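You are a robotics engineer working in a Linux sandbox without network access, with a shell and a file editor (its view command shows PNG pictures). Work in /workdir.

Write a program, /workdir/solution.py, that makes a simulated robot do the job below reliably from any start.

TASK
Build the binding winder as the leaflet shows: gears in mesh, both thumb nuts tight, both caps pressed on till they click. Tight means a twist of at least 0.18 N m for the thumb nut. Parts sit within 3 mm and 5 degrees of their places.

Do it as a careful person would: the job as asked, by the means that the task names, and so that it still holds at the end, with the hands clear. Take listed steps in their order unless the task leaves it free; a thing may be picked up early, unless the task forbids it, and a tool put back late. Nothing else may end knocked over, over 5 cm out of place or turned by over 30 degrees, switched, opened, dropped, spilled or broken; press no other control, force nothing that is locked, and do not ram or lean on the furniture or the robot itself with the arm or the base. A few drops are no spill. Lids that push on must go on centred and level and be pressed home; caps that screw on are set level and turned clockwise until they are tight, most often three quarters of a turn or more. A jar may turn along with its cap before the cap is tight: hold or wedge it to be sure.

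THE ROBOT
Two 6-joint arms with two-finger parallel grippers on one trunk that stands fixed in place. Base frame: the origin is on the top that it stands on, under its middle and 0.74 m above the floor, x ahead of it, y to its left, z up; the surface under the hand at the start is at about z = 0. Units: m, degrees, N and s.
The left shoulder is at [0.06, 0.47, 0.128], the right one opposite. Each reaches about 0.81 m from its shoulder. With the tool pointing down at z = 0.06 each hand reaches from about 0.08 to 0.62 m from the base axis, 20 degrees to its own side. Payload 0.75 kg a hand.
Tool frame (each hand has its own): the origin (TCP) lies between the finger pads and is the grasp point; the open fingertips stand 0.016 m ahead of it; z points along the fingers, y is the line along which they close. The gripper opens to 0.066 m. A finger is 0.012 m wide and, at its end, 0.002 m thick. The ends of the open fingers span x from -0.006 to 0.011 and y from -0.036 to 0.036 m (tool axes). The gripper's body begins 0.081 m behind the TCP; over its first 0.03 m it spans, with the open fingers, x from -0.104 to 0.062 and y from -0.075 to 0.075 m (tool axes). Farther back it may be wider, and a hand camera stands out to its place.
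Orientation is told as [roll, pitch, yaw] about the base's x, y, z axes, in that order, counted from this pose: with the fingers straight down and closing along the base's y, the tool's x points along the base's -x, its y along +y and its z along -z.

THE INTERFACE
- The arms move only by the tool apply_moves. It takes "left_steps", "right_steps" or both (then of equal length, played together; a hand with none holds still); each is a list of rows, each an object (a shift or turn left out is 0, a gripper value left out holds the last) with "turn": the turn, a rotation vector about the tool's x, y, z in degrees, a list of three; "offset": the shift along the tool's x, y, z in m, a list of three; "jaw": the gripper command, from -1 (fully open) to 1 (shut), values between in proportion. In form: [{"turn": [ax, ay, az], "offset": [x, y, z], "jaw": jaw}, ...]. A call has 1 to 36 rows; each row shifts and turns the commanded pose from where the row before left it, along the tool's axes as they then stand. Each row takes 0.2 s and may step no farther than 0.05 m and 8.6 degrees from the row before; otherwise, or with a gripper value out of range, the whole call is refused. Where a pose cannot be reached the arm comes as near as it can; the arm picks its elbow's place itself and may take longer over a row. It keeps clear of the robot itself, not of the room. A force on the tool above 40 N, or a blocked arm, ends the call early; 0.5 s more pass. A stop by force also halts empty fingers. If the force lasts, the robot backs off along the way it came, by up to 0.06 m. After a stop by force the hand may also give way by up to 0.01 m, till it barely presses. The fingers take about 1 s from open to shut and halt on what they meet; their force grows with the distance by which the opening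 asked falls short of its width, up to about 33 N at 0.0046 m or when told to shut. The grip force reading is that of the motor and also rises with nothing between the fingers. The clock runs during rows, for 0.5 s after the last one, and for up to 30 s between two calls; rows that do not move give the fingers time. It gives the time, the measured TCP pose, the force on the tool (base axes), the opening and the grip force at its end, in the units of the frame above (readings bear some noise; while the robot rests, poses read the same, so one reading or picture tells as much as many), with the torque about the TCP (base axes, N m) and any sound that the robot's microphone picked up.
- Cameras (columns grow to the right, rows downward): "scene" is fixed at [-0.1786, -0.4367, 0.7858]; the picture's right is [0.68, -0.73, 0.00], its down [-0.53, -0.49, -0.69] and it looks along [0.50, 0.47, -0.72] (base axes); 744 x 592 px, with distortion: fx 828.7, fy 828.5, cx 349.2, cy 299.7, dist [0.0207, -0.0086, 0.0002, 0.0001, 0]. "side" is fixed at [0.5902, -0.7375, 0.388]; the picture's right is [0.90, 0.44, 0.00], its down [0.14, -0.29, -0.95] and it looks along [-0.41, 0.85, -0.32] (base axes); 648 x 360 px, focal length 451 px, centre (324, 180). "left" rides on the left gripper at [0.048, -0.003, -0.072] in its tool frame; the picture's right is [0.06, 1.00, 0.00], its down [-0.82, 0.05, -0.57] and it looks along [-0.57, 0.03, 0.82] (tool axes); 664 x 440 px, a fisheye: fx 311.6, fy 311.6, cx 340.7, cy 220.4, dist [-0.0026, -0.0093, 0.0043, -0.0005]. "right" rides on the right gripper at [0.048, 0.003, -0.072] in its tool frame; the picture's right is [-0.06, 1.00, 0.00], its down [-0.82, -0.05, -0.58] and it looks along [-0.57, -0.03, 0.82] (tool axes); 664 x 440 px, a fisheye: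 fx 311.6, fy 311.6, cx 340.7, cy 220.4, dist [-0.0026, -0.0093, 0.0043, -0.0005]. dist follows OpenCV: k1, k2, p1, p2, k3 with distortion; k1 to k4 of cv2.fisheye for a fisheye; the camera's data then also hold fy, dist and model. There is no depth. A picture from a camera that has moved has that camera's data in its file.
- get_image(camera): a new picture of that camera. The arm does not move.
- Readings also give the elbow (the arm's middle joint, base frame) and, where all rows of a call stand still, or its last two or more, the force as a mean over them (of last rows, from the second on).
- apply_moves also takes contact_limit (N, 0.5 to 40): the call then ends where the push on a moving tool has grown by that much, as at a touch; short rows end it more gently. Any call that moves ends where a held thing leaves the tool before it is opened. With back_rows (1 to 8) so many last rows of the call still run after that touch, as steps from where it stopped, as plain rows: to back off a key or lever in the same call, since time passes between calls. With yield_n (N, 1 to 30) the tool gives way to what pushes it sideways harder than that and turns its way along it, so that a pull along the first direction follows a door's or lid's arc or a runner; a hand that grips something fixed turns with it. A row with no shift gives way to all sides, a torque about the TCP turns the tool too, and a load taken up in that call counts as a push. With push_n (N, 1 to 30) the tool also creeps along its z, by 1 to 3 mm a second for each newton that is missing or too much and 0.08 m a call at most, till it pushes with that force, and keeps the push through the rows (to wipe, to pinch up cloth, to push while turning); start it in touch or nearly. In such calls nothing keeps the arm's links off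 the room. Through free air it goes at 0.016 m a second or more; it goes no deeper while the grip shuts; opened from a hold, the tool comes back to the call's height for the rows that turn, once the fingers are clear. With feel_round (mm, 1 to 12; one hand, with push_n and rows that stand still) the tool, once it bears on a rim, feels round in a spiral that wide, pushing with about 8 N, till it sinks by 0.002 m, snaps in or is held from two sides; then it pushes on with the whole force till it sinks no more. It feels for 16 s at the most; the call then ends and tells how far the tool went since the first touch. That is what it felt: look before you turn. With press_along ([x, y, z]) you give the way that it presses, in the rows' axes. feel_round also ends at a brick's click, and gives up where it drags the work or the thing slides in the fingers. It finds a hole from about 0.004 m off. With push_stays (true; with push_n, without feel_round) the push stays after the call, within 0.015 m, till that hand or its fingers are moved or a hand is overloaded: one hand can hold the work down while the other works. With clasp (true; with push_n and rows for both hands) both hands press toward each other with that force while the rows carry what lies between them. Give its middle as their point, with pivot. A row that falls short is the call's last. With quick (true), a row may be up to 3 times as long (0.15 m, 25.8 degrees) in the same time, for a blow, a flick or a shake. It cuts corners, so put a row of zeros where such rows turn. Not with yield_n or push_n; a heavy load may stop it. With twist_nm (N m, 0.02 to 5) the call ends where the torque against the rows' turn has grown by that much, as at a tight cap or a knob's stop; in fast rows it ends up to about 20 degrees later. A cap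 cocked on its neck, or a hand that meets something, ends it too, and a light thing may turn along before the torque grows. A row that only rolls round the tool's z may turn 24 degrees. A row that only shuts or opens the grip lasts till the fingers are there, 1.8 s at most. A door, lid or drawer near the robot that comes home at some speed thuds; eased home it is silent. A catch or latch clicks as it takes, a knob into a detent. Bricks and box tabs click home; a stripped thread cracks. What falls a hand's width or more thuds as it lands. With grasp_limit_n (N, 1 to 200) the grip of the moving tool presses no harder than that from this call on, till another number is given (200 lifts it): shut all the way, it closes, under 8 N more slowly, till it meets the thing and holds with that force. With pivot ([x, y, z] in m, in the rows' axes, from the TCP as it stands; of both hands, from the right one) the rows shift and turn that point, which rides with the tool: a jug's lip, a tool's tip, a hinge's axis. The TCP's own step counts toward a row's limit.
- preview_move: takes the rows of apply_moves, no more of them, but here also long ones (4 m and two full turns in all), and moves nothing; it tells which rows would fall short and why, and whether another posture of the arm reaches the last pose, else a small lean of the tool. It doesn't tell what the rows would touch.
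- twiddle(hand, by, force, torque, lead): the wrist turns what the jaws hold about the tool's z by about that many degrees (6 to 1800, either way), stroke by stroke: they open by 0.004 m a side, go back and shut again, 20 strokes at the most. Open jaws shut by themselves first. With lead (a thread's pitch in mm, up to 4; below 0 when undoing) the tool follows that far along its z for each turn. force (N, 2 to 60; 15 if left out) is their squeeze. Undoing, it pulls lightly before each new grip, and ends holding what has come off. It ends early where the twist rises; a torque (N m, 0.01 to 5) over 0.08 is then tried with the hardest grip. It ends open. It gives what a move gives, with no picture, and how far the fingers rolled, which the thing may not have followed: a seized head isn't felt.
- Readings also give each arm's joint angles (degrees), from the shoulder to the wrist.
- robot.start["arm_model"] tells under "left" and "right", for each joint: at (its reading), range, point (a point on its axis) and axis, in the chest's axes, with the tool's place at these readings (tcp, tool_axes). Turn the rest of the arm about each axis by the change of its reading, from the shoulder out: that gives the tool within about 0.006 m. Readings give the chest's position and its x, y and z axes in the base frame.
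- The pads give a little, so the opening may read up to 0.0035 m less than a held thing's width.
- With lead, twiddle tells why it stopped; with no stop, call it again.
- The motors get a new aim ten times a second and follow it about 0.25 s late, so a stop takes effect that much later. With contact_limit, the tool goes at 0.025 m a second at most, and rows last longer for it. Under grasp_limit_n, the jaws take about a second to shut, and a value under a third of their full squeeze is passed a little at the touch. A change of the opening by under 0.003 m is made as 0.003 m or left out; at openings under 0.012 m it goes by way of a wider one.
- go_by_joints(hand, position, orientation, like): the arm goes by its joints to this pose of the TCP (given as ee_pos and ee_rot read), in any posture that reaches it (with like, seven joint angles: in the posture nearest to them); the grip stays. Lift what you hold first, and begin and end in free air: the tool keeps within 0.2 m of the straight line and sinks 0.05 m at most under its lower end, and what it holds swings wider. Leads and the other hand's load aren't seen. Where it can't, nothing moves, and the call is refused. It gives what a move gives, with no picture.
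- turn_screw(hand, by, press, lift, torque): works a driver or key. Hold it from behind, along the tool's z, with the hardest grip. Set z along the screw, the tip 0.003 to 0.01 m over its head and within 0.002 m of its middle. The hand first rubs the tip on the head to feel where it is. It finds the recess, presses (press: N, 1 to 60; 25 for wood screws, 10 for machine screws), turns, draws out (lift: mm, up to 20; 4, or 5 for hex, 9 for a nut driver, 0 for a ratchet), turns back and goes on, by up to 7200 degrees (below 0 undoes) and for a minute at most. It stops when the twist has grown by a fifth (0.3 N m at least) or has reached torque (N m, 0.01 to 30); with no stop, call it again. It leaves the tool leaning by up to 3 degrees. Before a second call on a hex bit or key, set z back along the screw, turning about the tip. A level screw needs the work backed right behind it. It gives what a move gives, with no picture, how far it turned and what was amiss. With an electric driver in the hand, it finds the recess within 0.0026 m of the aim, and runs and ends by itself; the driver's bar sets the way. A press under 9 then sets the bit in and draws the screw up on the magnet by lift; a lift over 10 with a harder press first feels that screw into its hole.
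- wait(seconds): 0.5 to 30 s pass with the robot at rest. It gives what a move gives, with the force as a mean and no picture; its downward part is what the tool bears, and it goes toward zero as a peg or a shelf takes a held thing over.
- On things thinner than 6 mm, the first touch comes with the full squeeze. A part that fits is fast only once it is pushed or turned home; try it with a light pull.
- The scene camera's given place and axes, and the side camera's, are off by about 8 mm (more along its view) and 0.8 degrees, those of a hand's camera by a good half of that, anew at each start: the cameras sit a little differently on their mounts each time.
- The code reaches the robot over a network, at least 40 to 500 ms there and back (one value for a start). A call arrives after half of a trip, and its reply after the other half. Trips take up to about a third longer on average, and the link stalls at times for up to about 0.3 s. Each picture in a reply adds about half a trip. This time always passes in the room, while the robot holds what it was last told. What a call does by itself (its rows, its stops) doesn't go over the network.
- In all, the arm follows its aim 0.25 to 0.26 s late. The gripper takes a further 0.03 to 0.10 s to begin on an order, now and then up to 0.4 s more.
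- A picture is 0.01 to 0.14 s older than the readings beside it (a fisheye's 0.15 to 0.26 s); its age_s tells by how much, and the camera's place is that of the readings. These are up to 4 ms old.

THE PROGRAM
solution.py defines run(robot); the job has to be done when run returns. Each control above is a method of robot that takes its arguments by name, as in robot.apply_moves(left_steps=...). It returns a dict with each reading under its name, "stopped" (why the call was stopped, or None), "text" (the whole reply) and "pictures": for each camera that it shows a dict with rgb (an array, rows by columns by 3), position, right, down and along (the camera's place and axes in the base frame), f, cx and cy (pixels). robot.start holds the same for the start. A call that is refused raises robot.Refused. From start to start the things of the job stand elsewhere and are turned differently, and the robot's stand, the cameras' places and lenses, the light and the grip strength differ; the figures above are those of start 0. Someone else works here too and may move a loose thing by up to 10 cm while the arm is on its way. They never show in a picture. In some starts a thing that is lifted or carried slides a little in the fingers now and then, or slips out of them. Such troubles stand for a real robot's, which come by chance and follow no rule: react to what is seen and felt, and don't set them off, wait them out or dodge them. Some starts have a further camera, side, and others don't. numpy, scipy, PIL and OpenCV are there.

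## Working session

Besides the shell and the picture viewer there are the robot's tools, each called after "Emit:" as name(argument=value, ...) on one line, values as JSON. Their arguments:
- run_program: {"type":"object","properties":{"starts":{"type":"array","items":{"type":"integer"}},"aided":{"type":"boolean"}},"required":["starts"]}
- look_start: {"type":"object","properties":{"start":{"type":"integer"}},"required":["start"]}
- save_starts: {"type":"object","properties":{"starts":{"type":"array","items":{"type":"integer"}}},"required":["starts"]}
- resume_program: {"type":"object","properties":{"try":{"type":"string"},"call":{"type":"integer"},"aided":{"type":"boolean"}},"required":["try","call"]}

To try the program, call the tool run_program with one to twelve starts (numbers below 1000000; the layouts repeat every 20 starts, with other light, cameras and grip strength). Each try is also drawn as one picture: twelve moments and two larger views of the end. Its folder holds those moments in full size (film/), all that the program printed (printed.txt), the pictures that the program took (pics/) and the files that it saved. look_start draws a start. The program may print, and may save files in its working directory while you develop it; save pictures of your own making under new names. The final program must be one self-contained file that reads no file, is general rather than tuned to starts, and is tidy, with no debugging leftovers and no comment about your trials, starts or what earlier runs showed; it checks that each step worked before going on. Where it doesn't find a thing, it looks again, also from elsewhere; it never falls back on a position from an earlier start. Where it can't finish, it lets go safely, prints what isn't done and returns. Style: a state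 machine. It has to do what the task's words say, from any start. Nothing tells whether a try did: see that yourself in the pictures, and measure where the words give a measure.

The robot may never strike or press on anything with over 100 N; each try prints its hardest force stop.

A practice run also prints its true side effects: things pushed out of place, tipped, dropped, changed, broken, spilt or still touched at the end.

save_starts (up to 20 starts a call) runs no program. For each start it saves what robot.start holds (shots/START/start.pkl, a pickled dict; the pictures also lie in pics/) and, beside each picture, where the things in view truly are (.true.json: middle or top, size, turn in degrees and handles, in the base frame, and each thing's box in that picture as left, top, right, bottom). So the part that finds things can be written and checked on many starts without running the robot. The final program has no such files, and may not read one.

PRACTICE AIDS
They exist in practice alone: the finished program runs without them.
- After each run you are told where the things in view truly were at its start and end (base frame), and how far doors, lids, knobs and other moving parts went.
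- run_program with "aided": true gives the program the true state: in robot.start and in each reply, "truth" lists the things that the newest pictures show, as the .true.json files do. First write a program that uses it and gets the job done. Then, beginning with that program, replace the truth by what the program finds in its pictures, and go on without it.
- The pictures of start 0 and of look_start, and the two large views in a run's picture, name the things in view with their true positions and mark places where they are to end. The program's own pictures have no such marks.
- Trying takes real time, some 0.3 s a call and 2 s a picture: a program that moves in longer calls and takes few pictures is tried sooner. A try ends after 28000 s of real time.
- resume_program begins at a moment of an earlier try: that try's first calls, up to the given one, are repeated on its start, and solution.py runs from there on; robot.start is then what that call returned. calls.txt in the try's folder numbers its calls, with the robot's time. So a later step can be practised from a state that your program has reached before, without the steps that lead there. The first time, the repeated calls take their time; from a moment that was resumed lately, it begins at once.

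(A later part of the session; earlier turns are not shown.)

```bash
cd /workdir; ls; wc -l src/*
```

```text
__pycache__
build.sh
cams4.pkl
cams4b.pkl
dev.py
dv
finger.pkl
follow_a.pkl
follow_b.pkl
fr.py
h18_0.pkl
h18_2.pkl
h18_6.pkl
ln.sh
mont.py
o.png
old
patch1.py
patch10.py
patch2.py
patch3.py
patch7.py
patch8.py
patch9.py
pics
runs
shots
sm.sh
snap46.pkl
sol_dev015.py
solution.py
src
src_ctx7_start
src_run011
src_run015
src_run017
start0
t.py
t0.err
t2.err
t2.py
t6.err
view
   166 src/10_geometry.py
   190 src/20_shapes.py
   182 src/30_view.py
   100 src/40_parts.py
   114 src/50_kinematics.py
   245 src/55_arm.py
   225 src/60_scene.py
   199 src/65_kit.py
   243 src/67_search.py
   150 src/70_plan.py
   275 src/80_skills.py
   213 src/90_job.py
  2302 total
```

```bash
cd /workdir; cat src/90_job.py
```

```text
# ---------------------------------------------------------------- the job

class Job:
    """A state machine: each state is a method that does its step and returns the next state."""
    VIEWPOINTS = {"left": ((0.28, 0.08, 0.19, 0, 0), (0.42, 0.2, 0.16, 10, 10), (0.40, 0.40, 0.16, -30, 15),
                           (0.22, 0.36, 0.15, 0, 35), (0.2, 0.16, 0.17, -20, 25)),
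                  "right": ((0.28, -0.05, 0.19, 0, 0), (0.42, -0.1, 0.16, -10, 10), (0.42, -0.27, 0.16, 30, 15),
                            (0.22, -0.24, 0.15, 0, 30), (0.21, -0.04, 0.16, 20, 25))}
    PATIENCE = 8

    def __init__(self, robot):
        self.robot = robot
        self.parts = kit()
        self.worker = Worker(robot, self.parts)
        self.scene, self.finder, self.planner = self.worker.scene, self.worker.finder, self.worker.planner
        self.arm = self.worker.arms[0]
        self.part = self.move = None
        self.setbacks = self.misfits = self.picks = 0

    def run(self):
        state = self.survey
        while state:
            say("==", state.__name__, self.part and self.part.name, self.arm.reply["clock"])
            try:
                state = state()
            except (Trouble, self.robot.Refused, np.linalg.LinAlgError) as trouble:
                print(f"{state.__name__}: {trouble}")
                say("TROUBLE", trouble)
                self.setbacks += 1
                state = self.recover if self.setbacks <= self.PATIENCE else self.finish

    def viewpoints(self, turned=0, place=None):
        """Arms with poses from which their cameras cover the board and the table round it, or else one place."""
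        close = place is not None and [(place[0], place[1] + aside, 0.15, 0, 10) for aside in (-0.03, 0.03)]
        return [(arm, hand_at(x, y, z + abs(turned) / 2000, yaw + turned, lean)) for arm in self.worker.arms
                for x, y, z, yaw, lean in close or self.VIEWPOINTS[arm.side] if not arm.load]

    def views_from(self, viewpoints):
        for arm, tool in viewpoints:
            try:
                self.worker.travel(arm, tool, WIDE_OPEN)
            except Stopped:
                raise
            except Trouble as trouble:
                say("no view", trouble)
                continue
            self.arm = arm
            view = self.worker.look(arm)
            if view.oriented:
                yield view

    def survey(self):
        """Finds the board, the base and the parts, and calibrates both arms on the way."""
        arms = self.worker.arms
        for arm in arms:
            arm.find_mount(self.robot.start["pictures"][arm.side])
        views = list(self.views_from(self.viewpoints(15 * self.setbacks * (-1) ** self.setbacks)))
        if min(len(arm.calibration.sightings) for arm in arms) < 3:
            raise Trouble("the board and the base were not seen well enough")
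        self.scene.complete(arms, views)
        self.finder.vote(self.scene.base, views)
        for part in self.parts:
            self.finder.find(part, views, views)
        return self.choose

    def choose(self):
        """Takes up the next part in the leaflet's order, once all parts have been found."""
        self.setbacks = self.picks = 0
        self.planner.shunned = []
        self.part = next((part for part in self.parts if part.pose is None), None)
        if self.part:
            return self.search
        plate, nuts = self.parts[3], [part for part in self.parts if isinstance(part, Nut)]
        if not plate.done:
            self.scene.sticks.put(plate.pose if self.scene.sticks.pose is None else self.scene.sticks.pose)
            places = sorted((nut.pose for nut in nuts), key=lambda T: (inv(self.scene.base.pose) @ T)[1, 3])
            for nut, place in zip(nuts, places):
                nut.put(place)
        self.part = next((part for part in self.parts if not part.done), None)
        return self.prepare if self.part else self.finish

    def search(self):
        """Looks for the part, and for the base if that has gone, first near where they were."""
        part, held = self.part, self.part.carrier in self.worker.arms
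        if not held:
            part.forget()
        near = (self.scene.base.pose if held or part.last_seen is None else part.last_seen)[:3, 3]
        views = []
        for turned in (0, 40, -40):
            part.dropped |= turned != 0
            nearest_arm = min(self.worker.arms, key=lambda arm: norm(arm.chain.points[1] - near) - 0.1 * (arm is self.arm))
            viewpoints = [pair for pair in self.viewpoints(turned, near) if pair[0] is nearest_arm]
            viewpoints += sorted(self.viewpoints(turned), key=lambda pair: norm(pair[1][:2, 3] - near[:2]) + 0.08 * (pair[0] is not nearest_arm))
            for view in self.views_from(viewpoints):
                views.append(view)
                if not held:
                    self.finder.find(part, views, [view], 0.52 if turned < 0 else 0.6)
                if part.pose is not None and not self.scene.base_lost and (held or len(self.finder.showing(views, part.pose)) > 1):
                    return self.mount if held else self.check if part.over_seat(self.scene.base) else self.resume
        self.setbacks += 2
        raise Trouble(f"the {'base' if self.scene.base_lost else part.name} was not found")

    def resume(self):
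        turn_has_come = all(part.done for part in self.parts[:self.parts.index(self.part)])
        return self.prepare if turn_has_come and all(part.pose is not None for part in self.parts) else self.choose

    def prepare(self):
        """A reel or a crank in the hand hides the square that it goes on, so the square is looked at first."""
        if isinstance(self.part, Reel):
            self.arm = self.worker.inspect(self.part.mate)
        return self.plan

    def plan(self):
        part = self.part
        self.picks += 1
        if self.picks > 2 * self.PATIENCE:
            return self.finish
        move = self.move = self.planner.righting(part) if fallen(part.pose) else self.planner.route(part)
        say(move.arm.side, move.to_seat, "lean", np.degrees(np.arccos(-move.grasp[2, 2])), "at", part.pose[:3, 3] / MM, tilt_of(part.pose) / DEG, "yaw", yaw_of(part.pose @ move.grasp @ pose(FINGERS_DOWN)) / DEG, yaw_of(move.goal @ move.grasp @ pose(FINGERS_DOWN)) / DEG)
        return self.pick

    def pick(self):
        self.arm, self.misfits = self.move.arm, 0
        self.planner.shunned.append((self.arm, self.part.pose @ self.move.grasp))
        self.worker.take(self.arm, self.part, self.move.grasp)
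        self.planner.shunned.pop()
        return self.mount if self.move.to_seat else self.turn_over if fallen(self.part.pose) else self.hand_over

    def turn_over(self):
        self.worker.put_down(self.arm, self.move.goal)
        return self.search

    def hand_over(self):
        """Leaves the part where it can be taken better."""
        arm, part = self.arm, self.part
        goals = self.move.goal @ spin(UP, span(90, 15) * DEG)
        goal = self.planner.best_goal(arm, part, inv(part.local), goals[np.argsort(np.abs(span(90, 15)))][:3])[0]
        self.worker.put_down(arm, self.planner.nearby_spot(arm) if goal is None else goal)
        return self.plan

    def put_aside(self):
        self.planner.shunned.append((self.arm, self.move.goal @ self.move.grasp))
        self.worker.put_down(self.arm, self.planner.nearby_spot(self.arm))
        return self.search

    def mount(self):
        self.arm = self.part.carrier
        self.misfits += 1
        self.worker.mount(self.arm)
        self.worker.let_go(self.arm, self.scene.base)
        return self.check

    def check(self):
        """Sees how the part sits on its pin."""
        part, base = self.part, self.scene.base
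        if norm((self.arm.tool - part.pose)[:2, 3]) > 60 * MM:
            self.arm, tool = self.planner.from_above(part)
            self.worker.travel(self.arm, shift(UP * (part.height(base) + part.headroom())) @ tool)
        if not self.finder.follow_seated(part, self.worker.look(self.arm)):
            raise Trouble(f"the {part.name} is not on its pin")
        height, tilt = part.height(base), tilt_of(part.pose)
        say("check", self.worker.seat_error(part), part.fastened)
        if height < 2.5 * MM and tilt < 3 * DEG and (part.fastened or not part.needs_fastening):
            part.put(base.pose @ upright(part.seat, yaw_of(inv(base.pose) @ part.pose)), base)
            part.done = True
            return self.choose
        if part.needs_fastening and height < part.gates[0] - 1.5 * MM:
            return self.fasten
        self.setbacks += 1
        return self.plan if self.setbacks <= self.PATIENCE else self.finish

    def fasten(self):
        self.setbacks += 1
        if self.setbacks > self.PATIENCE:
            return self.finish
        part = self.part
        part.fastened = False
        self.arm = (self.worker.tighten if isinstance(part, Nut) else self.worker.press)(part)
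        if part.fastened:
            part.put(self.scene.base.pose @ shift(part.seat), self.scene.base)
        return self.check

    def recover(self):
        """Gets the hands clear of the work and goes on from how things stand."""
        for arm in self.worker.arms:
            self.worker.back_off(arm)
        if not self.scene.mapped:
            return self.survey
        if self.part.carrier not in self.worker.arms or self.scene.base_lost:
            return self.search
        self.arm = self.part.carrier
        return self.mount if self.misfits < 2 and self.move.to_seat else self.put_aside

    def finish(self):
        """Puts down what is still held, takes the hands away and tells what is not done."""
        for arm in self.worker.arms:
            for step in (self.worker.back_off, self.put_away, self.worker.park):
                try:
                    step(arm)
                except (Trouble, self.robot.Refused) as trouble:
                    print(f"finish: {trouble}")
        left = [part.name for part in self.parts if not part.done]
        print("Not done: " + ", ".join(left) if left else "The winder is built.")

    def put_away(self, arm):
        if arm.load:
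            self.worker.put_down(arm, self.planner.nearby_spot(arm))


def run(robot):
    Job(robot).run()
```

```bash
cd /workdir; cat src/80_skills.py
```

```text
# ---------------------------------------------------------------- skills

def hand_at(x, y, z, yaw=0, lean=0):
    return upright((x, y, z), yaw * DEG) @ spin(Y, lean * DEG) @ pose(FINGERS_DOWN)


class Worker:
    """Looks at, takes, carries and fits the parts with two arms, one at a time."""
    PARKING = {"left": hand_at(0.39, 0.36, 0.19, -15), "right": hand_at(0.39, -0.34, 0.19, 15)}
    STROKE = 160 * DEG
    SNUG, TIGHT = 0.15, (0.25,) * 3 + (0.23,) * 3 + (0.21,) * 3

    def __init__(self, robot, parts):
        self.parts = parts
        self.scene = Scene(parts)
        self.finder = Finder(self.scene)
        self.arms = [Arm(robot, side) for side in self.PARKING]
        self.planner = Planner(self.scene, self.arms)

    # ------------------------------------------------------------ getting about

    def look(self, arm):
        """Takes a picture, and brings the arm's calibration and the winder's pose up to date."""
        view = arm.picture()
        if self.scene.orient(arm, view) or len(arm.calibration.sightings) > 3:
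            self.scene.track_base(view)
            for part in self.parts:
                if part.carrier is self.scene.base:
                    self.finder.follow_turn(part, view)
        return view

    def park(self, arm):
        goal = self.PARKING[arm.side]
        if norm((arm.tool - goal)[:3, 3]) > 50 * MM:
            arm.go(self.planner.way(arm, goal, arm.gap))

    def make_room(self, arm):
        for other in self.arms:
            if other is not arm:
                self.park(other)

    def travel(self, arm, goal, gap=None):
        self.make_room(arm)
        arm.go(self.planner.way(arm, goal, max(gap or 0, arm.gap)), gap=gap)

    def rise(self, arm, height):
        """Goes straight up, as far as the arm can."""
        arm.move(arm.raised(arm.tool[None], arm.tool[2, 3] + height)[0], pace=10 * MM)

    def back_off(self, arm):
        """After a setback: forgets a load that is gone, opens fingers that grip something fixed, and gains height."""
        arm.pause()
        if arm.load and not arm.holds():
            arm.load.forget()
            arm.load.dropped = True
            arm.load = None
        if arm.holds() and not arm.load:
            arm.grip(arm.gap + 12 * MM)
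        if self.scene.mapped and arm.tool[2, 3] < 0.14:
            self.rise(arm, 35 * MM)

    # ------------------------------------------------------------ taking and leaving

    def spot_again(self, arm, part, reach):
        view, was = self.look(arm), part.pose
        if not self.finder.follow(part, view, reach) or norm((part.pose - was)[:3, 3]) > 5 * MM:
            raise Trouble(f"the {part.name} is not where it was")

    @staticmethod
    def close_on(arm, part):
        arm.grip(0)
        say("grip", arm.gap / MM) if arm.load or not isinstance(part, Nut) else 0
        if abs(arm.gap - part.width + MM) > 3.5 * MM:
            arm.grip(part.opening())
            raise Trouble(f"the fingers did not get the {part.name}")

    def take(self, arm, part, grasp):
        above = shift(footing(part.pose)[:, 2] @ part.pose[:3, :3] * part.headroom()) @ grasp
        self.travel(arm, part.pose @ above, part.opening())
        self.spot_again(arm, part, 9 * MM)
        arm.go(np.vstack([arm.line(arm.tool, part.pose @ above, 5 * MM),
                          arm.line(part.pose @ above, part.pose @ grasp, 10 * MM)]))
        self.spot_again(arm, part, 3 * MM)
        arm.settle(part.pose @ grasp, sideways=1.3 * MM, upward=MM, twist=1.5 * DEG, run_up=0)
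        in_hand = inv(arm.tool) @ part.pose
        self.close_on(arm, part)
        arm.load, part.carrier, part.local = part, arm, in_hand
        arm.move(shift(UP * 12 * MM) @ arm.tool, pace=5 * MM)
        self.finder.vote(part, [self.check_load(arm)])

    def check_load(self, arm):
        """Sees how the part lies in the fingers now."""
        part = arm.load
        if not arm.holds():
            raise Trouble(f"the {part.name} has slipped out of the {arm.side} hand")
        view = self.look(arm)
        if not self.finder.follow_held(part, view):
            raise Trouble(f"the {part.name} has shifted in the {arm.side} hand")
        return view

    def let_go(self, arm, carrier=None):
        part, arm.load = arm.load, None
        part.put(part.pose, carrier)
        arm.relax()
        arm.grip(arm.gap + 15 * MM)
        self.rise(arm, part.headroom())

    def lower(self, arm, goal, most):
        """Lets the load down to a pose in stages, and bears on it with up to `most` newtons where it sticks."""
        part, force = arm.load, 0
        while force <= most and not arm.clicked:
            left = part.pose[2, 3] - goal[2, 3]
            if left < 0.6 * MM:
                break
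            if force:
                arm.bear(part.local[:3, 3], force)
            else:
                arm.move(shift(UP * max(left - 7 * MM, 0)) @ goal @ inv(part.local), pace=3 * MM, free=False)
            say("  lower", left / MM, force, (part.pose - goal)[:3, 3] / MM, np.array(arm.reply[arm.side + "_wrist_force"]))
            force = 0 if part.pose[2, 3] - goal[2, 3] < left - 3 * MM else force + 4

    def put_down(self, arm, place):
        part = arm.load
        self.travel(arm, shift(UP * 25 * MM) @ place @ inv(part.local))
        self.finder.follow_held(part, self.look(arm))
        self.lower(arm, shift(-UP * MM) @ place, 4)
        self.let_go(arm)
        if tilt_of(place) < DEG:
            part.put(upright((*part.pose[:2, 3], place[2, 3]), yaw_of(part.pose)))

    # ------------------------------------------------------------ fitting

    def inspect(self, gear):
        """Looks from close above at how a seated gear's square is turned."""
        arm, tool = self.planner.from_above(gear)
        self.travel(arm, shift(UP * gear.headroom()) @ tool, WIDE_OPEN)
        view = self.look(arm)
        self.finder.vote(gear, [view])
        shows = self.finder.follow_turn(gear, view)
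        say("inspect", shows, yaw_of(gear.pose) / DEG)
        return arm

    def above_seat(self, part, height, offset=np.eye(4)):
        return shift(UP * height) @ part.nearest_seat(self.scene.base) @ offset

    def aim_at_pin(self, arm, gate, offset):
        """Holds the part just above the tip of its pin."""
        part = arm.load
        arm.move(self.above_seat(part, gate + 4 * MM) @ inv(part.local), pace=4 * MM)
        self.check_load(arm)
        if self.scene.base_lost:
            raise Trouble("the base is not where it was")
        foot = part.local[:3, 3]
        goal = shift(-3 * MM * arm.sinking_way(foot)) @ self.above_seat(part, gate, offset)
        arm.settle(goal @ inv(part.local), foot, sideways=part.aim, twist=part.twist)
        say("aimed", self.seat_error(part))

    def aim_at_teeth(self, arm, gate, offset):
        """Turns a gear on its axle, just above its mate's teeth."""
        part = arm.load
        self.lower(arm, self.above_seat(part, gate + 5 * MM), 4)
        arm.move(self.above_seat(part, gate + 3 * MM, offset) @ inv(part.local), pace=2 * MM, free=False)
        say("meshing", self.seat_error(part))

    def slips_over(self, arm, gate, offset):
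        """Sinks the part and, unless it has strayed, leans on it lightly; tells whether it has gone past the gate."""
        part, base = arm.load, self.scene.base
        foot = part.local[:3, 3]

        def past():
            return arm.clicked or part.height(base) < gate - 2.4 * MM
        arm.sink(foot, part.height(base) - gate + 3 * MM, free=False)
        for force in (3, 6):
            astray = norm((part.pose - self.above_seat(part, gate, offset))[:2, 3]) > 1.1 * MM
            if past() or astray and part.height(base) > gate - 0.8 * MM:
                break
            say("  bear", self.seat_error(part)[3:])
            arm.bear(foot, force)
        say("gate", gate / MM, self.seat_error(part), "PASS" if past() and part.over_seat(base) else "MISS")
        return past() and part.over_seat(base)

    def mount(self, arm):
        """Brings the load to its seat, or as far down as it goes without being screwed."""
        part, base = arm.load, self.scene.base
        seat = self.planner.best_goal(arm, part, inv(part.local), part.seats(base))[0]
        if seat is None:
            raise Trouble(f"the {part.name} cannot be fitted with this grasp")
        self.travel(arm, shift(UP * (part.gates[0] + 18 * MM)) @ seat @ inv(part.local))
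        self.check_load(arm)
        arm.clicked = False
        for number, gate in enumerate(part.gates):
            for offset in part.offsets(number):
                (self.aim_at_teeth if number else self.aim_at_pin)(arm, gate, offset)
                if self.slips_over(arm, gate, offset):
                    break
            else:
                raise Trouble(f"the {part.name} does not slip onto its place")
        self.lower(arm, self.above_seat(part, part.rest), part.push)
        say("seated", self.seat_error(part), arm.clicked)
        if isinstance(part, Crank):
            self.point_crank(arm)
        part.fastened = arm.clicked and isinstance(part, Cap)
        if not part.fastened:
            arm.relax()
            self.finder.follow_held(part, self.look(arm))
            if not part.over_seat(base) or part.height(base) > max(part.rest, 0) + 3.5 * MM:
                raise Trouble(f"the {part.name} does not go down")

    def point_crank(self, arm):
        """Turns the seated crank, and the gears with it, to point as in the leaflet."""
        crank = arm.load
        off = wrap(crank.heading - yaw_of(inv(self.scene.base.pose) @ crank.pose))
        if abs(off) > 2 * DEG and crank.height(self.scene.base) < 3 * MM:
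            arm.move(crank.pose @ spin(UP, off) @ inv(crank.local), free=False)
            crank.mate.put(crank.mate.pose @ spin(UP, off), self.scene.base)

    def seat_error(self, part): return nudge_of(inv(part.nearest_seat(self.scene.base)) @ part.pose) / spreads(1, 1)  # say(

    # ------------------------------------------------------------ fastening

    def grip_nut(self, arm, nut):
        """Takes a nut on its stud at a height that suits all of its travel."""
        self.look(arm)
        if self.scene.base_lost:
            raise Trouble("the base is not where it was")
        place = apply(self.scene.base.pose, nut.seat + UP * (nut.rest + 2 * MM))
        tool = upright(place, yaw_of(arm.tool @ pose(FINGERS_DOWN))) @ pose(FINGERS_DOWN) @ shift(-nut.pinch)
        arm.settle(tool, nut.pinch, sideways=0.8 * MM, upward=MM, twist=5 * DEG)
        self.close_on(arm, nut)

    def tighten(self, nut):
        """Runs a nut down in quick strokes until it is snug, then turns it slowly until it has twice borne a twist that
        makes it tight."""
        arm, tool = self.planner.from_above(nut)
        self.travel(arm, shift(UP * (nut.rest + 30 * MM)) @ tool, nut.opening())
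        snug, twists, proofs = False, list(self.TIGHT), 0
        for _ in range(20):
            arm.roll((-25 * DEG if snug else -self.STROKE) - arm.rolled, 23 * DEG)
            self.grip_nut(arm, nut)
            arm.bear(nut.pinch, 1 if snug else 4)
            begun = arm.q[5]  # say(
            if snug:
                twist = twists.pop(0)
                stopped = arm.roll(50 * DEG, 1.5 * DEG, twist_nm=twist)
                say("slow", (arm.q[5] - begun) / DEG, arm.twist * 100, arm.gap / MM, stopped)
                if stopped:
                    arm.roll(5 * DEG, DEG)
                    say("final", (arm.q[5] - begun) / DEG, arm.twist * 100)
                proofs += stopped + (arm.twist > twist)
                nut.fastened, snug = proofs > 1, proofs or len(twists) % 3
            else:
                snug = arm.roll(self.STROKE - arm.rolled, 15 * DEG, twist_nm=self.SNUG)
                say("stroke", (arm.q[5] - begun) / DEG, arm.twist * 100, arm.gap / MM, snug, (apply(arm.tool, nut.pinch) - apply(self.scene.base.pose, nut.seat)) / MM)
            arm.grip(nut.opening())
            if nut.fastened or not twists:
                break
        self.rise(arm, nut.headroom())
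        return arm

    def press(self, cap):
        """Pushes a cap that sits on its peg home with the shut fingers."""
        arm, tool = self.planner.from_above(cap)
        top = cap.height(self.scene.base) + cap.solid.height - cap.tips
        self.travel(arm, shift(UP * (top + 20 * MM)) @ tool, 0)
        arm.settle(shift(UP * (top + 3 * MM)) @ tool, sideways=MM, twist=5 * DEG)
        arm.clicked = False
        arm.sink(FINGERTIP, 4 * MM, free=False)
        for force in range(4, cap.push + 1, 4):
            if not arm.clicked:
                arm.bear(FINGERTIP, force)
        cap.fastened = arm.clicked
        self.rise(arm, 45 * MM)
        return arm
```

```bash
cd /workdir; cat src/55_arm.py src/40_parts.py
```

```text
# ---------------------------------------------------------------- arms

class Arm:
    """Moves one arm by true poses, leading each joint's aim by as much as friction holds that joint back."""
    LEAD = np.array([0.12, 0.75, 0.3, 0.15, 0.15, 0.15]) * DEG
    SLACK = np.array([0.01, 0.02, 0.02, 0.04, 0.04, 0.1]) * DEG
    SHOULDER, ELBOW, WRIST = 1, 2, [3, 4, 5]
    SHOULDER_SPRING, ELBOW_SPRING = 265, 227
    WAIST_STOP = 76 * DEG

    def __init__(self, robot, side):
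        start = robot.start
        self.robot, self.side = robot, side
        self.chain = Chain(start["arm_model"][side], frame(start["chest axes"], start["chest position"]))
        self.calibration = Calibration(self.chain)
        self.roll_sign = np.sign(self.chain.axes[5] @ self.chain.tool[:3, 2])
        self.shut = self.clicked = False
        self.note(start)
        self.aim, self.aim_known = self.q, True
        self.sag = np.array([0, -0.2, 0, 0, 0, 0]) * DEG
        self.mount = self.told_mount = inv(self.read) @ View(start["pictures"][side]).pose
        self.pictures, self.cast = 1, np.ones(3, np.float32)
        self.load = None

    def note(self, reply):
        rot = Rotation.from_euler("xyz", reply[f"{self.side}_ee_rot"], degrees=True).as_matrix()
        self.read = pose(rot @ FINGERS_DOWN, reply[f"{self.side}_ee_pos"])
        self.q = self.chain.inverse(self.read)
        self.gap = reply[f"{self.side}_finger_gap"]
        self.twist = -self.read[:3, 2] @ reply[f"{self.side}_torque"]
        self.clicked |= any(sound in str(reply.get("heard")) for sound in ("snap", "click"))
        self.reply = reply  # say(
        if reply.get("heard"): say("HEARD", reply["heard"])

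    @property
    def tool(self):
        return self.calibration.tool(self.q)

    pose = tool

    def room(self, poses):
        """How far the joints stay from their ends, and the arm from being stretched, from the trunk and from swinging
        its elbow out beyond its foot, where a wall may be; an angle, below zero where the arm may not go."""
        q = self.calibration.joints(poses)
        shoulder, elbow = self.chain.points[1:3]
        swung = apply(self.chain.links(q + self.calibration.x[:6])[1], elbow)
        inboard = (abs(shoulder[1]) + 15 * MM - np.abs(swung[..., 1])) / (100 * MM)
        margins = self.chain.room(q) - 3 * DEG, q[..., 2] - 27 * DEG, 3 * (self.WAIST_STOP - np.abs(q[..., 0])), inboard
        return np.nan_to_num(np.min(margins, 0), nan=-1.0)

    def allows(self, poses, slack=2 * DEG):
        """Whether the arm may pass through these poses; out of a bad place it may go by any way that is no worse."""
        return self.room(poses).min() > min(self.room(self.tool), 0) - slack

    def rows(self, aims):
        """The rows that take the aim through these joint angles."""
        commands = self.chain.forward(np.vstack([self.aim, aims]))
        rows = []
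        for a, b in zip(commands, commands[1:]):
            size = nudge_of(inv(a) @ b)
            pieces = between(a, b, np.linspace(0, 1, 2 + int(max(norm(size[:3]) / (8.4 * DEG), norm(size[3:]) / 0.049))))
            rows += [{"turn": (x[:3] / DEG).tolist(), "offset": x[3:].tolist()}
                     for x in nudge_of(inv(pieces[:-1]) @ pieces[1:])]
        return rows

    def play(self, rows, **limits):
        """Plays rows; gives the reason if they were stopped."""
        for first in range(0, len(rows), 36):
            reply = self.robot.apply_moves(**{f"{self.side}_steps": rows[first:first + 36]}, **limits)
            self.note(reply)
            stopped = reply["stopped"] or next((key for key in reply if "out of reach" in key), None)
            if stopped:
                self.aim, self.aim_known = self.q, False
                return stopped
        return None

    def follow(self, path, gap=None, free=True):
        """Goes through joint angles, a row for each. Moves through free air teach it how the joints sag."""
        q, aim, way, aims = self.q, self.q + self.sag, np.zeros(6), []
        rate = np.where(np.abs(path[-1] - q) > 2 * DEG, 0.8, 0.5)
        for target in path:
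            moving = np.abs(target - q) > self.SLACK
            way = np.where(moving, np.sign(target - q), way)
            aim = np.where(moving, target + self.sag + way * self.LEAD, aim)
            q = np.where(moving, target, q)
            aims.append(aim)
        rows = self.rows(aims)
        if gap is not None:
            rows[0]["jaw"], self.shut = self.jaw(gap), gap == 0
        stopped = self.play(rows + [{}])
        if stopped:
            raise Stopped(f"the {self.side} hand was stopped: {stopped}")
        self.aim = aim
        surprise = free * (way != 0) * (q - self.q)
        if self.aim_known:
            self.sag = self.sag + rate * np.clip(surprise, -DEG, DEG)
        else:
            self.aim, self.aim_known = aim - surprise, bool(free and way[:3].all())

    @staticmethod
    def line(a, b, pace):
        """Poses on the straight way from a to b, easing in and out."""
        size = nudge_of(inv(a) @ b)
        return between(a, b, eased(max(norm(size[:3]) / (6.5 * DEG), norm(size[3:]) / pace)))

    def sweep(self, a, b):
        """Like a line, but the hand turns the way round that its joints allow."""
        ends = self.calibration.joints(np.array([a, b]))
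        if np.isnan(ends).any():
            return np.array([a, b])
        swing = max(np.abs(ends[1] - ends[0]).max(), norm(turn_of(a[:3, :3].T @ b[:3, :3])))
        share = eased(max(swing / (6.5 * DEG), norm((b - a)[:3, 3]) / (30 * MM)))[:, None]
        turned = self.calibration.tool(ends[0] + share * (ends[1] - ends[0]))
        return pose(turned[:, :3, :3], a[:3, 3] + share * (b - a)[:3, 3])

    def swing(self, a, b):
        """The way from a to b on which the joints turn evenly."""
        ends = self.calibration.joints(np.array([a, b]))
        if np.isnan(ends).any():
            return np.array([a, b])
        share = eased(max(np.abs(ends[1] - ends[0]).max() / (5 * DEG), norm((b - a)[:3, 3]) / (25 * MM)))[:, None]
        return self.calibration.tool(ends[0] + share * (ends[1] - ends[0]))

    def raised(self, poses, level):
        """These poses, each lifted towards a level as far as the arm can go."""
        rises = np.maximum(level - poses[:, 2, 3], 0)[:, None] * np.linspace(0, 1, 13)
        steps = shift(rises[..., None] * UP) @ poses[:, None]
        able = np.cumprod(self.room(steps)[:, 1:] > -DEG, 1)
        return steps[np.arange(len(poses)), able.sum(1)]

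    def go(self, poses, **how):
        if not self.allows(poses, 2.5 * DEG):
            raise Trouble(f"the {self.side} hand cannot reach that far")
        self.follow(self.calibration.joints(poses), **how)

    def move(self, goal, pace=15 * MM, **how):
        self.go(self.line(self.tool, goal, pace), **how)

    def slopes(self, point):
        """How a point that rides with the tool shifts, and how the tool's yaw turns, for each joint."""
        varied = self.calibration.tool(self.q + 1e-5 * np.eye(6))
        shifts = apply(varied, point) - apply(self.tool, point)
        return np.c_[shifts, turn_of(varied[:, :3, :3] @ self.tool[:3, :3].T)[:, 2]].T / 1e-5

    def trim(self, joints, changes, **how):
        """Moves a few joints, by a row for each of the changes, while friction keeps the others where they are."""
        steps = np.zeros((len(changes), 6))
        steps[:, joints] = changes
        self.follow(self.q + steps, **how)

    def sink(self, point, depth, **how):
        """Lowers a point by the shoulder alone, which keeps it on a known line."""
        self.trim(self.SHOULDER, np.linspace(0.2, 1, 5) * -depth / self.slopes(point)[2, self.SHOULDER], **how)

    def sinking_way(self, point):
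        way = self.slopes(point)[:3, self.SHOULDER]
        return -way / way[2]

    def bear(self, point, force):
        """Presses a point straight down by winding up the shoulder, and the elbow where its friction would give."""
        joints = [self.SHOULDER, self.ELBOW]
        torques = -self.slopes(point)[2, joints] * (force, max(force - 5, 0.5))
        self.trim(joints, np.linspace(0.25, 1, 4)[:, None] * torques / (self.SHOULDER_SPRING, self.ELBOW_SPRING), free=False)

    def relax(self):
        self.follow(self.q[None])

    def settle(self, tool, point=FINGERTIP, sideways=0.5 * MM, upward=1.2 * MM, twist=0.6 * DEG, run_up=DEG):
        """Corrects until a point that rides with the tool has come to its place. The last bit is done by the wrist,
        in one quick step after a run-up, for its joints stick in small steps."""
        for leeway in np.linspace(1, 2, 12):
            miss = apply(tool, point) - apply(self.tool, point)
            askew = turn_of(tool[:3, :3] @ self.tool[:3, :3].T)
            say("   settle", miss / MM, askew / DEG)
            if miss[2] < -6 * MM and norm(miss[:2]) > 2.5 * MM * leeway:
                self.move(shift(-UP * miss[2]) @ tool, pace=2 * MM)
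            elif norm(askew[:2]) > 1.3 * DEG * leeway or max(norm(miss[:2]), abs(miss[2])) > 4 * MM:
                self.move(tool, pace=2 * MM)
                if apply(self.tool, point)[2] > apply(tool, point)[2] + 7 * MM:
                    raise Trouble(f"something is in the way of the {self.side} hand")
            elif abs(miss[2]) > upward * leeway:
                self.sink(point, -miss[2])
            elif norm(miss[:2]) > sideways * leeway or abs(askew[2]) > twist * leeway:
                slopes = self.slopes(point)[np.ix_([0, 1, 3], self.WRIST)]
                step = np.linalg.solve(slopes, np.r_[miss[:2], askew[2]])
                step *= norm((slopes * step).T / (sideways, sideways, twist)) > 0.6
                back = -np.sign(step) * run_up * (np.abs(step) < 1.2 * DEG)
                self.trim(self.WRIST, [back, back, step])
            else:
                break

    @property
    def rolled(self):
        return self.roll_sign * self.aim[5]

    def roll(self, angle, step, **limits):
        """Turns the last joint alone, clockwise seen from behind. Tells whether the twist has stopped it."""
        count = int(abs(angle) / step + 0.999) or 1
        stopped = self.play([{"turn": [0, 0, angle / count / DEG]}] * count + [{}], **limits)
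        if not stopped:
            self.aim = self.aim + np.eye(6)[5] * self.roll_sign * angle
        elif "torque" not in stopped:
            raise Stopped(f"the {self.side} hand was stopped: {stopped}")
        return bool(stopped)

    @staticmethod
    def jaw(gap):
        return float(np.clip(1 - 2 * gap / WIDE_OPEN, -1, 1))

    def grip(self, gap):
        self.shut = gap == 0
        self.play([{"jaw": self.jaw(gap)}, {}])

    def holds(self):
        return self.shut and self.gap > 2.5 * MM

    def pause(self):
        self.note(self.robot.wait(seconds=0.5))

    def picture(self):
        """A picture of the hand's camera, with the pose that the calibration expects and the fingers masked."""
        view = View(self.robot.get_image(camera=self.side)["pictures"][self.side])
        self.pictures += 1
        drift = nudge_of(inv(self.told_mount) @ inv(self.read) @ view.pose)
        if norm(drift[3:]) < 1.2 * MM:
            self.told_mount = self.told_mount @ nudge(drift / self.pictures)
        self.q = self.chain.inverse(view.pose @ inv(self.told_mount))
        view.pose, view.cast = self.tool @ self.mount, self.cast
        hidden = np.zeros(view.clear.shape, np.uint8)
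        for outline in both_fingers(FINGER_OUTLINE, self.gap):
            points = np.linspace(outline, np.roll(outline, -1, 0), 8, axis=1).reshape(-1, 3)
            cv2.fillPoly(hidden, [np.int32(view.project(apply(inv(self.mount), points)))], 1)
        view.free = view.clear & (cv2.dilate(hidden, np.ones((5, 5), np.uint8)) == 0)
        return view

    def find_mount(self, picture):
        """Measures how the camera sits on the hand from where it sees the open fingers."""
        view, edges, told = View(picture), finger_edges(self.gap), inv(self.told_mount)
        guesses = shift(lattice(span(10, 1.25), span(10, 1.25), span(18, 2)) * MM) @ told
        guess = guesses[np.argmax(view.match(edges[::2], guesses, 3))]
        fit = Fit([(view, np.eye(4), lambda eye: edges)], guess, stiffness(0.5, 4), centre=told)
        self.mount = inv(fit.pose)
        return fit.share > 0.5


# ---------------------------------------------------------------- the kit, the board and the hand

AXLES = {"large gear": -51.5, "middle gear": 9.0, "small gear": 51.5}
STUDS = (-125.0, 125.0)


def pin(diameter, z0, z1, at):
    """A steel pin with a chamfered tip."""
    return (Disc(diameter, z0, z1 - 1, at=at, rims="s"), Disc(diameter - 2, z1 - 1, z1, at=at, count=10, rims="t"))


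def tall_gear(teeth, hub_top, square_top, peg, peg_top):
    return Solid(teeth, Disc(19.6, 10, hub_top, count=32, fillet=0.5),
                 Block(10, 10, hub_top, square_top - 2, counts=(4, 4)),
                 Block(8.2, 8.2, square_top - 2, square_top, counts=(3, 3), rims="T"),
                 Disc(peg, square_top, peg_top, count=12, fillet=0.8, rims="Ts"))


BOARD = Solid(Block(320, 760, 0, 12, counts=(30, 70), rims="t"))
BASE = Solid(Block(88.6, 288.4, 2, 18, fillet=2, rims="Tb", counts=(20, 50)),
             *(part for y, top in zip(AXLES.values(), (40.2, 46.2, 40.2)) for part in pin(7.8, 18, top, (0, y))),
             *(Disc(17.9, 18, 40.1, at=(0, y), count=20, rims="ts") for y in STUDS),
             *(part for y in STUDS for part in pin(6, 40.1, 58.1, (0, y))))
PLATE = Solid(Block(40, 280.1, 0, 8.2, fillet=0.5, rims="Tb", counts=(10, 45)),
              *(Disc(size, 0, 8.2, at=(0, y), count=count, hole=True) for size, y, count in
                ((7.1, -125, 12), (21.7, -51.5, 24), (9.1, 8.8, 14), (21.7, 51.5, 24), (7.1, 125, 12))))
LARGE_GEAR = tall_gear(Teeth(24, (32.43, 2.72, 35.96, 1.98, 38.61, 0.88), 0, 10, rims="tb"),
                       31.5, 45.3, 3.9, 52)
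SMALL_GEAR = tall_gear(Teeth(12, (14.28, 2.7, 17.96, 1.96, 20.48, 0.86), 0, 10, rims="tb"),
                       31.2, 55.3, 5.95, 62)
MIDDLE_GEAR = Solid(Teeth(16, (20.31, 2.68, 23.97, 2.0, 26.63, 0.93), 0, 10, rims="tb"),
                    Disc(20, 10, 20.9, count=32, fillet=0.5), Disc(8.3, 0, 20.9, count=16, hole=True))
REEL = Solid(Disc(56.1, 0, 2.05, count=48, rims="tb"), Disc(50.8, 2.05, 21.6, count=48, rims="bs"),
             Disc(56.1, 21.6, 23.66, count=48, rims="tb"),
             Block(10.67, 10.67, 0, 23.66, counts=(6, 6), hole=True))
CRANK = Solid(Disc(25.7, 0, 13.4, count=32, fillet=0.6),
              Block(10.6, 10.6, 0, 13.4, counts=(5, 5), hole=True),
              Block(41.4, 13, 0.3, 7.6, at=(30.7, 0), counts=(14, 5), fillet=0.5),
              Disc(17.8, 7.6, 40.8, at=(43.9, 0), count=24, fillet=5.4, rims="Tbs"))
NUT = Solid(Disc(25.9, 0, 15.5, count=40, fillet=0.94))
CRANK_CAP = Solid(Disc(18.6, 0, 12.8, count=40, fillet=1.3))
REEL_CAP = Solid(Disc(27.7, 0, 12.9, count=40, fillet=1.2))
STICKS = Solid(*(Block(64, 9, -12, 0, at=(0, y)) for y in (-85, 85)))
LEAFLET = Solid(Block(315, 420, -1, 0, at=(157.5, 0), counts=(40, 40), rims="t"),
                Block(315, 434, -30, -1, at=(157.5, 0), rims=""))
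LEAFLET_SLOPE = 57 * DEG
TRUNK_RADIUS = 60 * MM


def grid_lines():
    """The board's printed grid, sampled between its crossings."""
    groups = []
    for along, across, length, width in ((X, Y, 150, 370), (Y, X, 370, 150)):
        lines, marks = span(width, 20), span(length, 20)
        spots = lattice(np.r_[marks - 7, marks + 7], lines) * MM
        points = spots[:, :1] * along + spots[:, 1:] * across + UP * BOARD.height
        groups.append(Edges(points, np.tile(along, (len(points), 1)), np.tile(across, (len(points), 1)), Edges.LINE, 0.5))
    return Edges.join(groups)


GRID = grid_lines()

# A finger's edges in the tool's frame, y counted from its pad: two ends, the way out, samples.
FINGER_EDGES = (((-1.65, 0.2, 13.86), (-10.77, 2.71, -10.89), (-1, -1, 0), 16),
                ((-11.68, 2.95, -13.44), (-20.19, 5.27, -36.94), (-1, -1, 0), 14),
                ((7.99, 0.1, 15.51), (0.5, 0.0, 15.31), (0, -1, 1), 10),
                ((9.06, 3.07, 13.0), (18.41, 23.65, -33.98), (1, 0, 0), 28),
                ((7.9, 5.82, -33.12), (9.82, 6.97, -43.42), (-1, 0, 0), 10),
                ((12.19, 7.04, -45.81), (17.92, 7.7, -51.87), (-1, 0, -1), 10),
                ((16.0, 7.76, -56.16), (6.01, 7.88, -56.07), (0, 0, 1), 12),
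                ((-3.7, 13.89, -17.21), (-9.84, 21.18, -34.84), (1, 1, 0), 12))
FINGER_OUTLINE = np.array([[-32, 6, -60], [-21, 4, -37], [-2.6, -0.3, 16], [9, -0.3, 16], [10, 2.5, 16], [21, 25, -36],
                           [28, 26, -44], [31, 30, -49], [31, 120, -49], [0, 120, -75], [-32, 60, -75]]) * MM
FINGERTIP = np.array([3.0, 0.0, 15.5]) * MM
WIDE_OPEN = 66 * MM


def both_fingers(points, gap):
    return [(points + Y * gap / 2) * (1, side, 1) for side in (-1, 1)]


def finger_edges(gap):
    groups = []
    for a, b, out, count in FINGER_EDGES:
        lines = np.linspace(a, b, count) * MM
        for points, way in zip(both_fingers(lines, gap), both_fingers(np.tile(out, (count, 1)), 0)):
            groups.append(Edges(points, np.tile(unit(points[1] - points[0]), (count, 1)), unit(way), Edges.DARK))
    return Edges.join(groups)


def hand_points(gap):
    """Points on the fingers, the gripper's body and its cameras, for keeping them clear of things."""
    tip, root = np.array([[[-2, 0, 15.5], [9, 0, 15.5], [9, 3, 15.5], [-2, 3, 15.5]],
                          [[-24, 6, -45], [21, 6, -45], [21, 30, -45], [-24, 30, -45]]]) * MM
    finger = np.linspace(tip, root, 9).reshape(-1, 3)
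    body = np.vstack([lattice(span(30, 30), span(75, 25), (-65, -100)), lattice((45, 62), span(15, 15), (-62, -90)),
                      lattice((-104, -70), span(28, 28), (-85, -140)), lattice(span(35, 35), span(35, 35), (-200,))])
    return np.vstack(both_fingers(finger, gap) + [body * MM])
```

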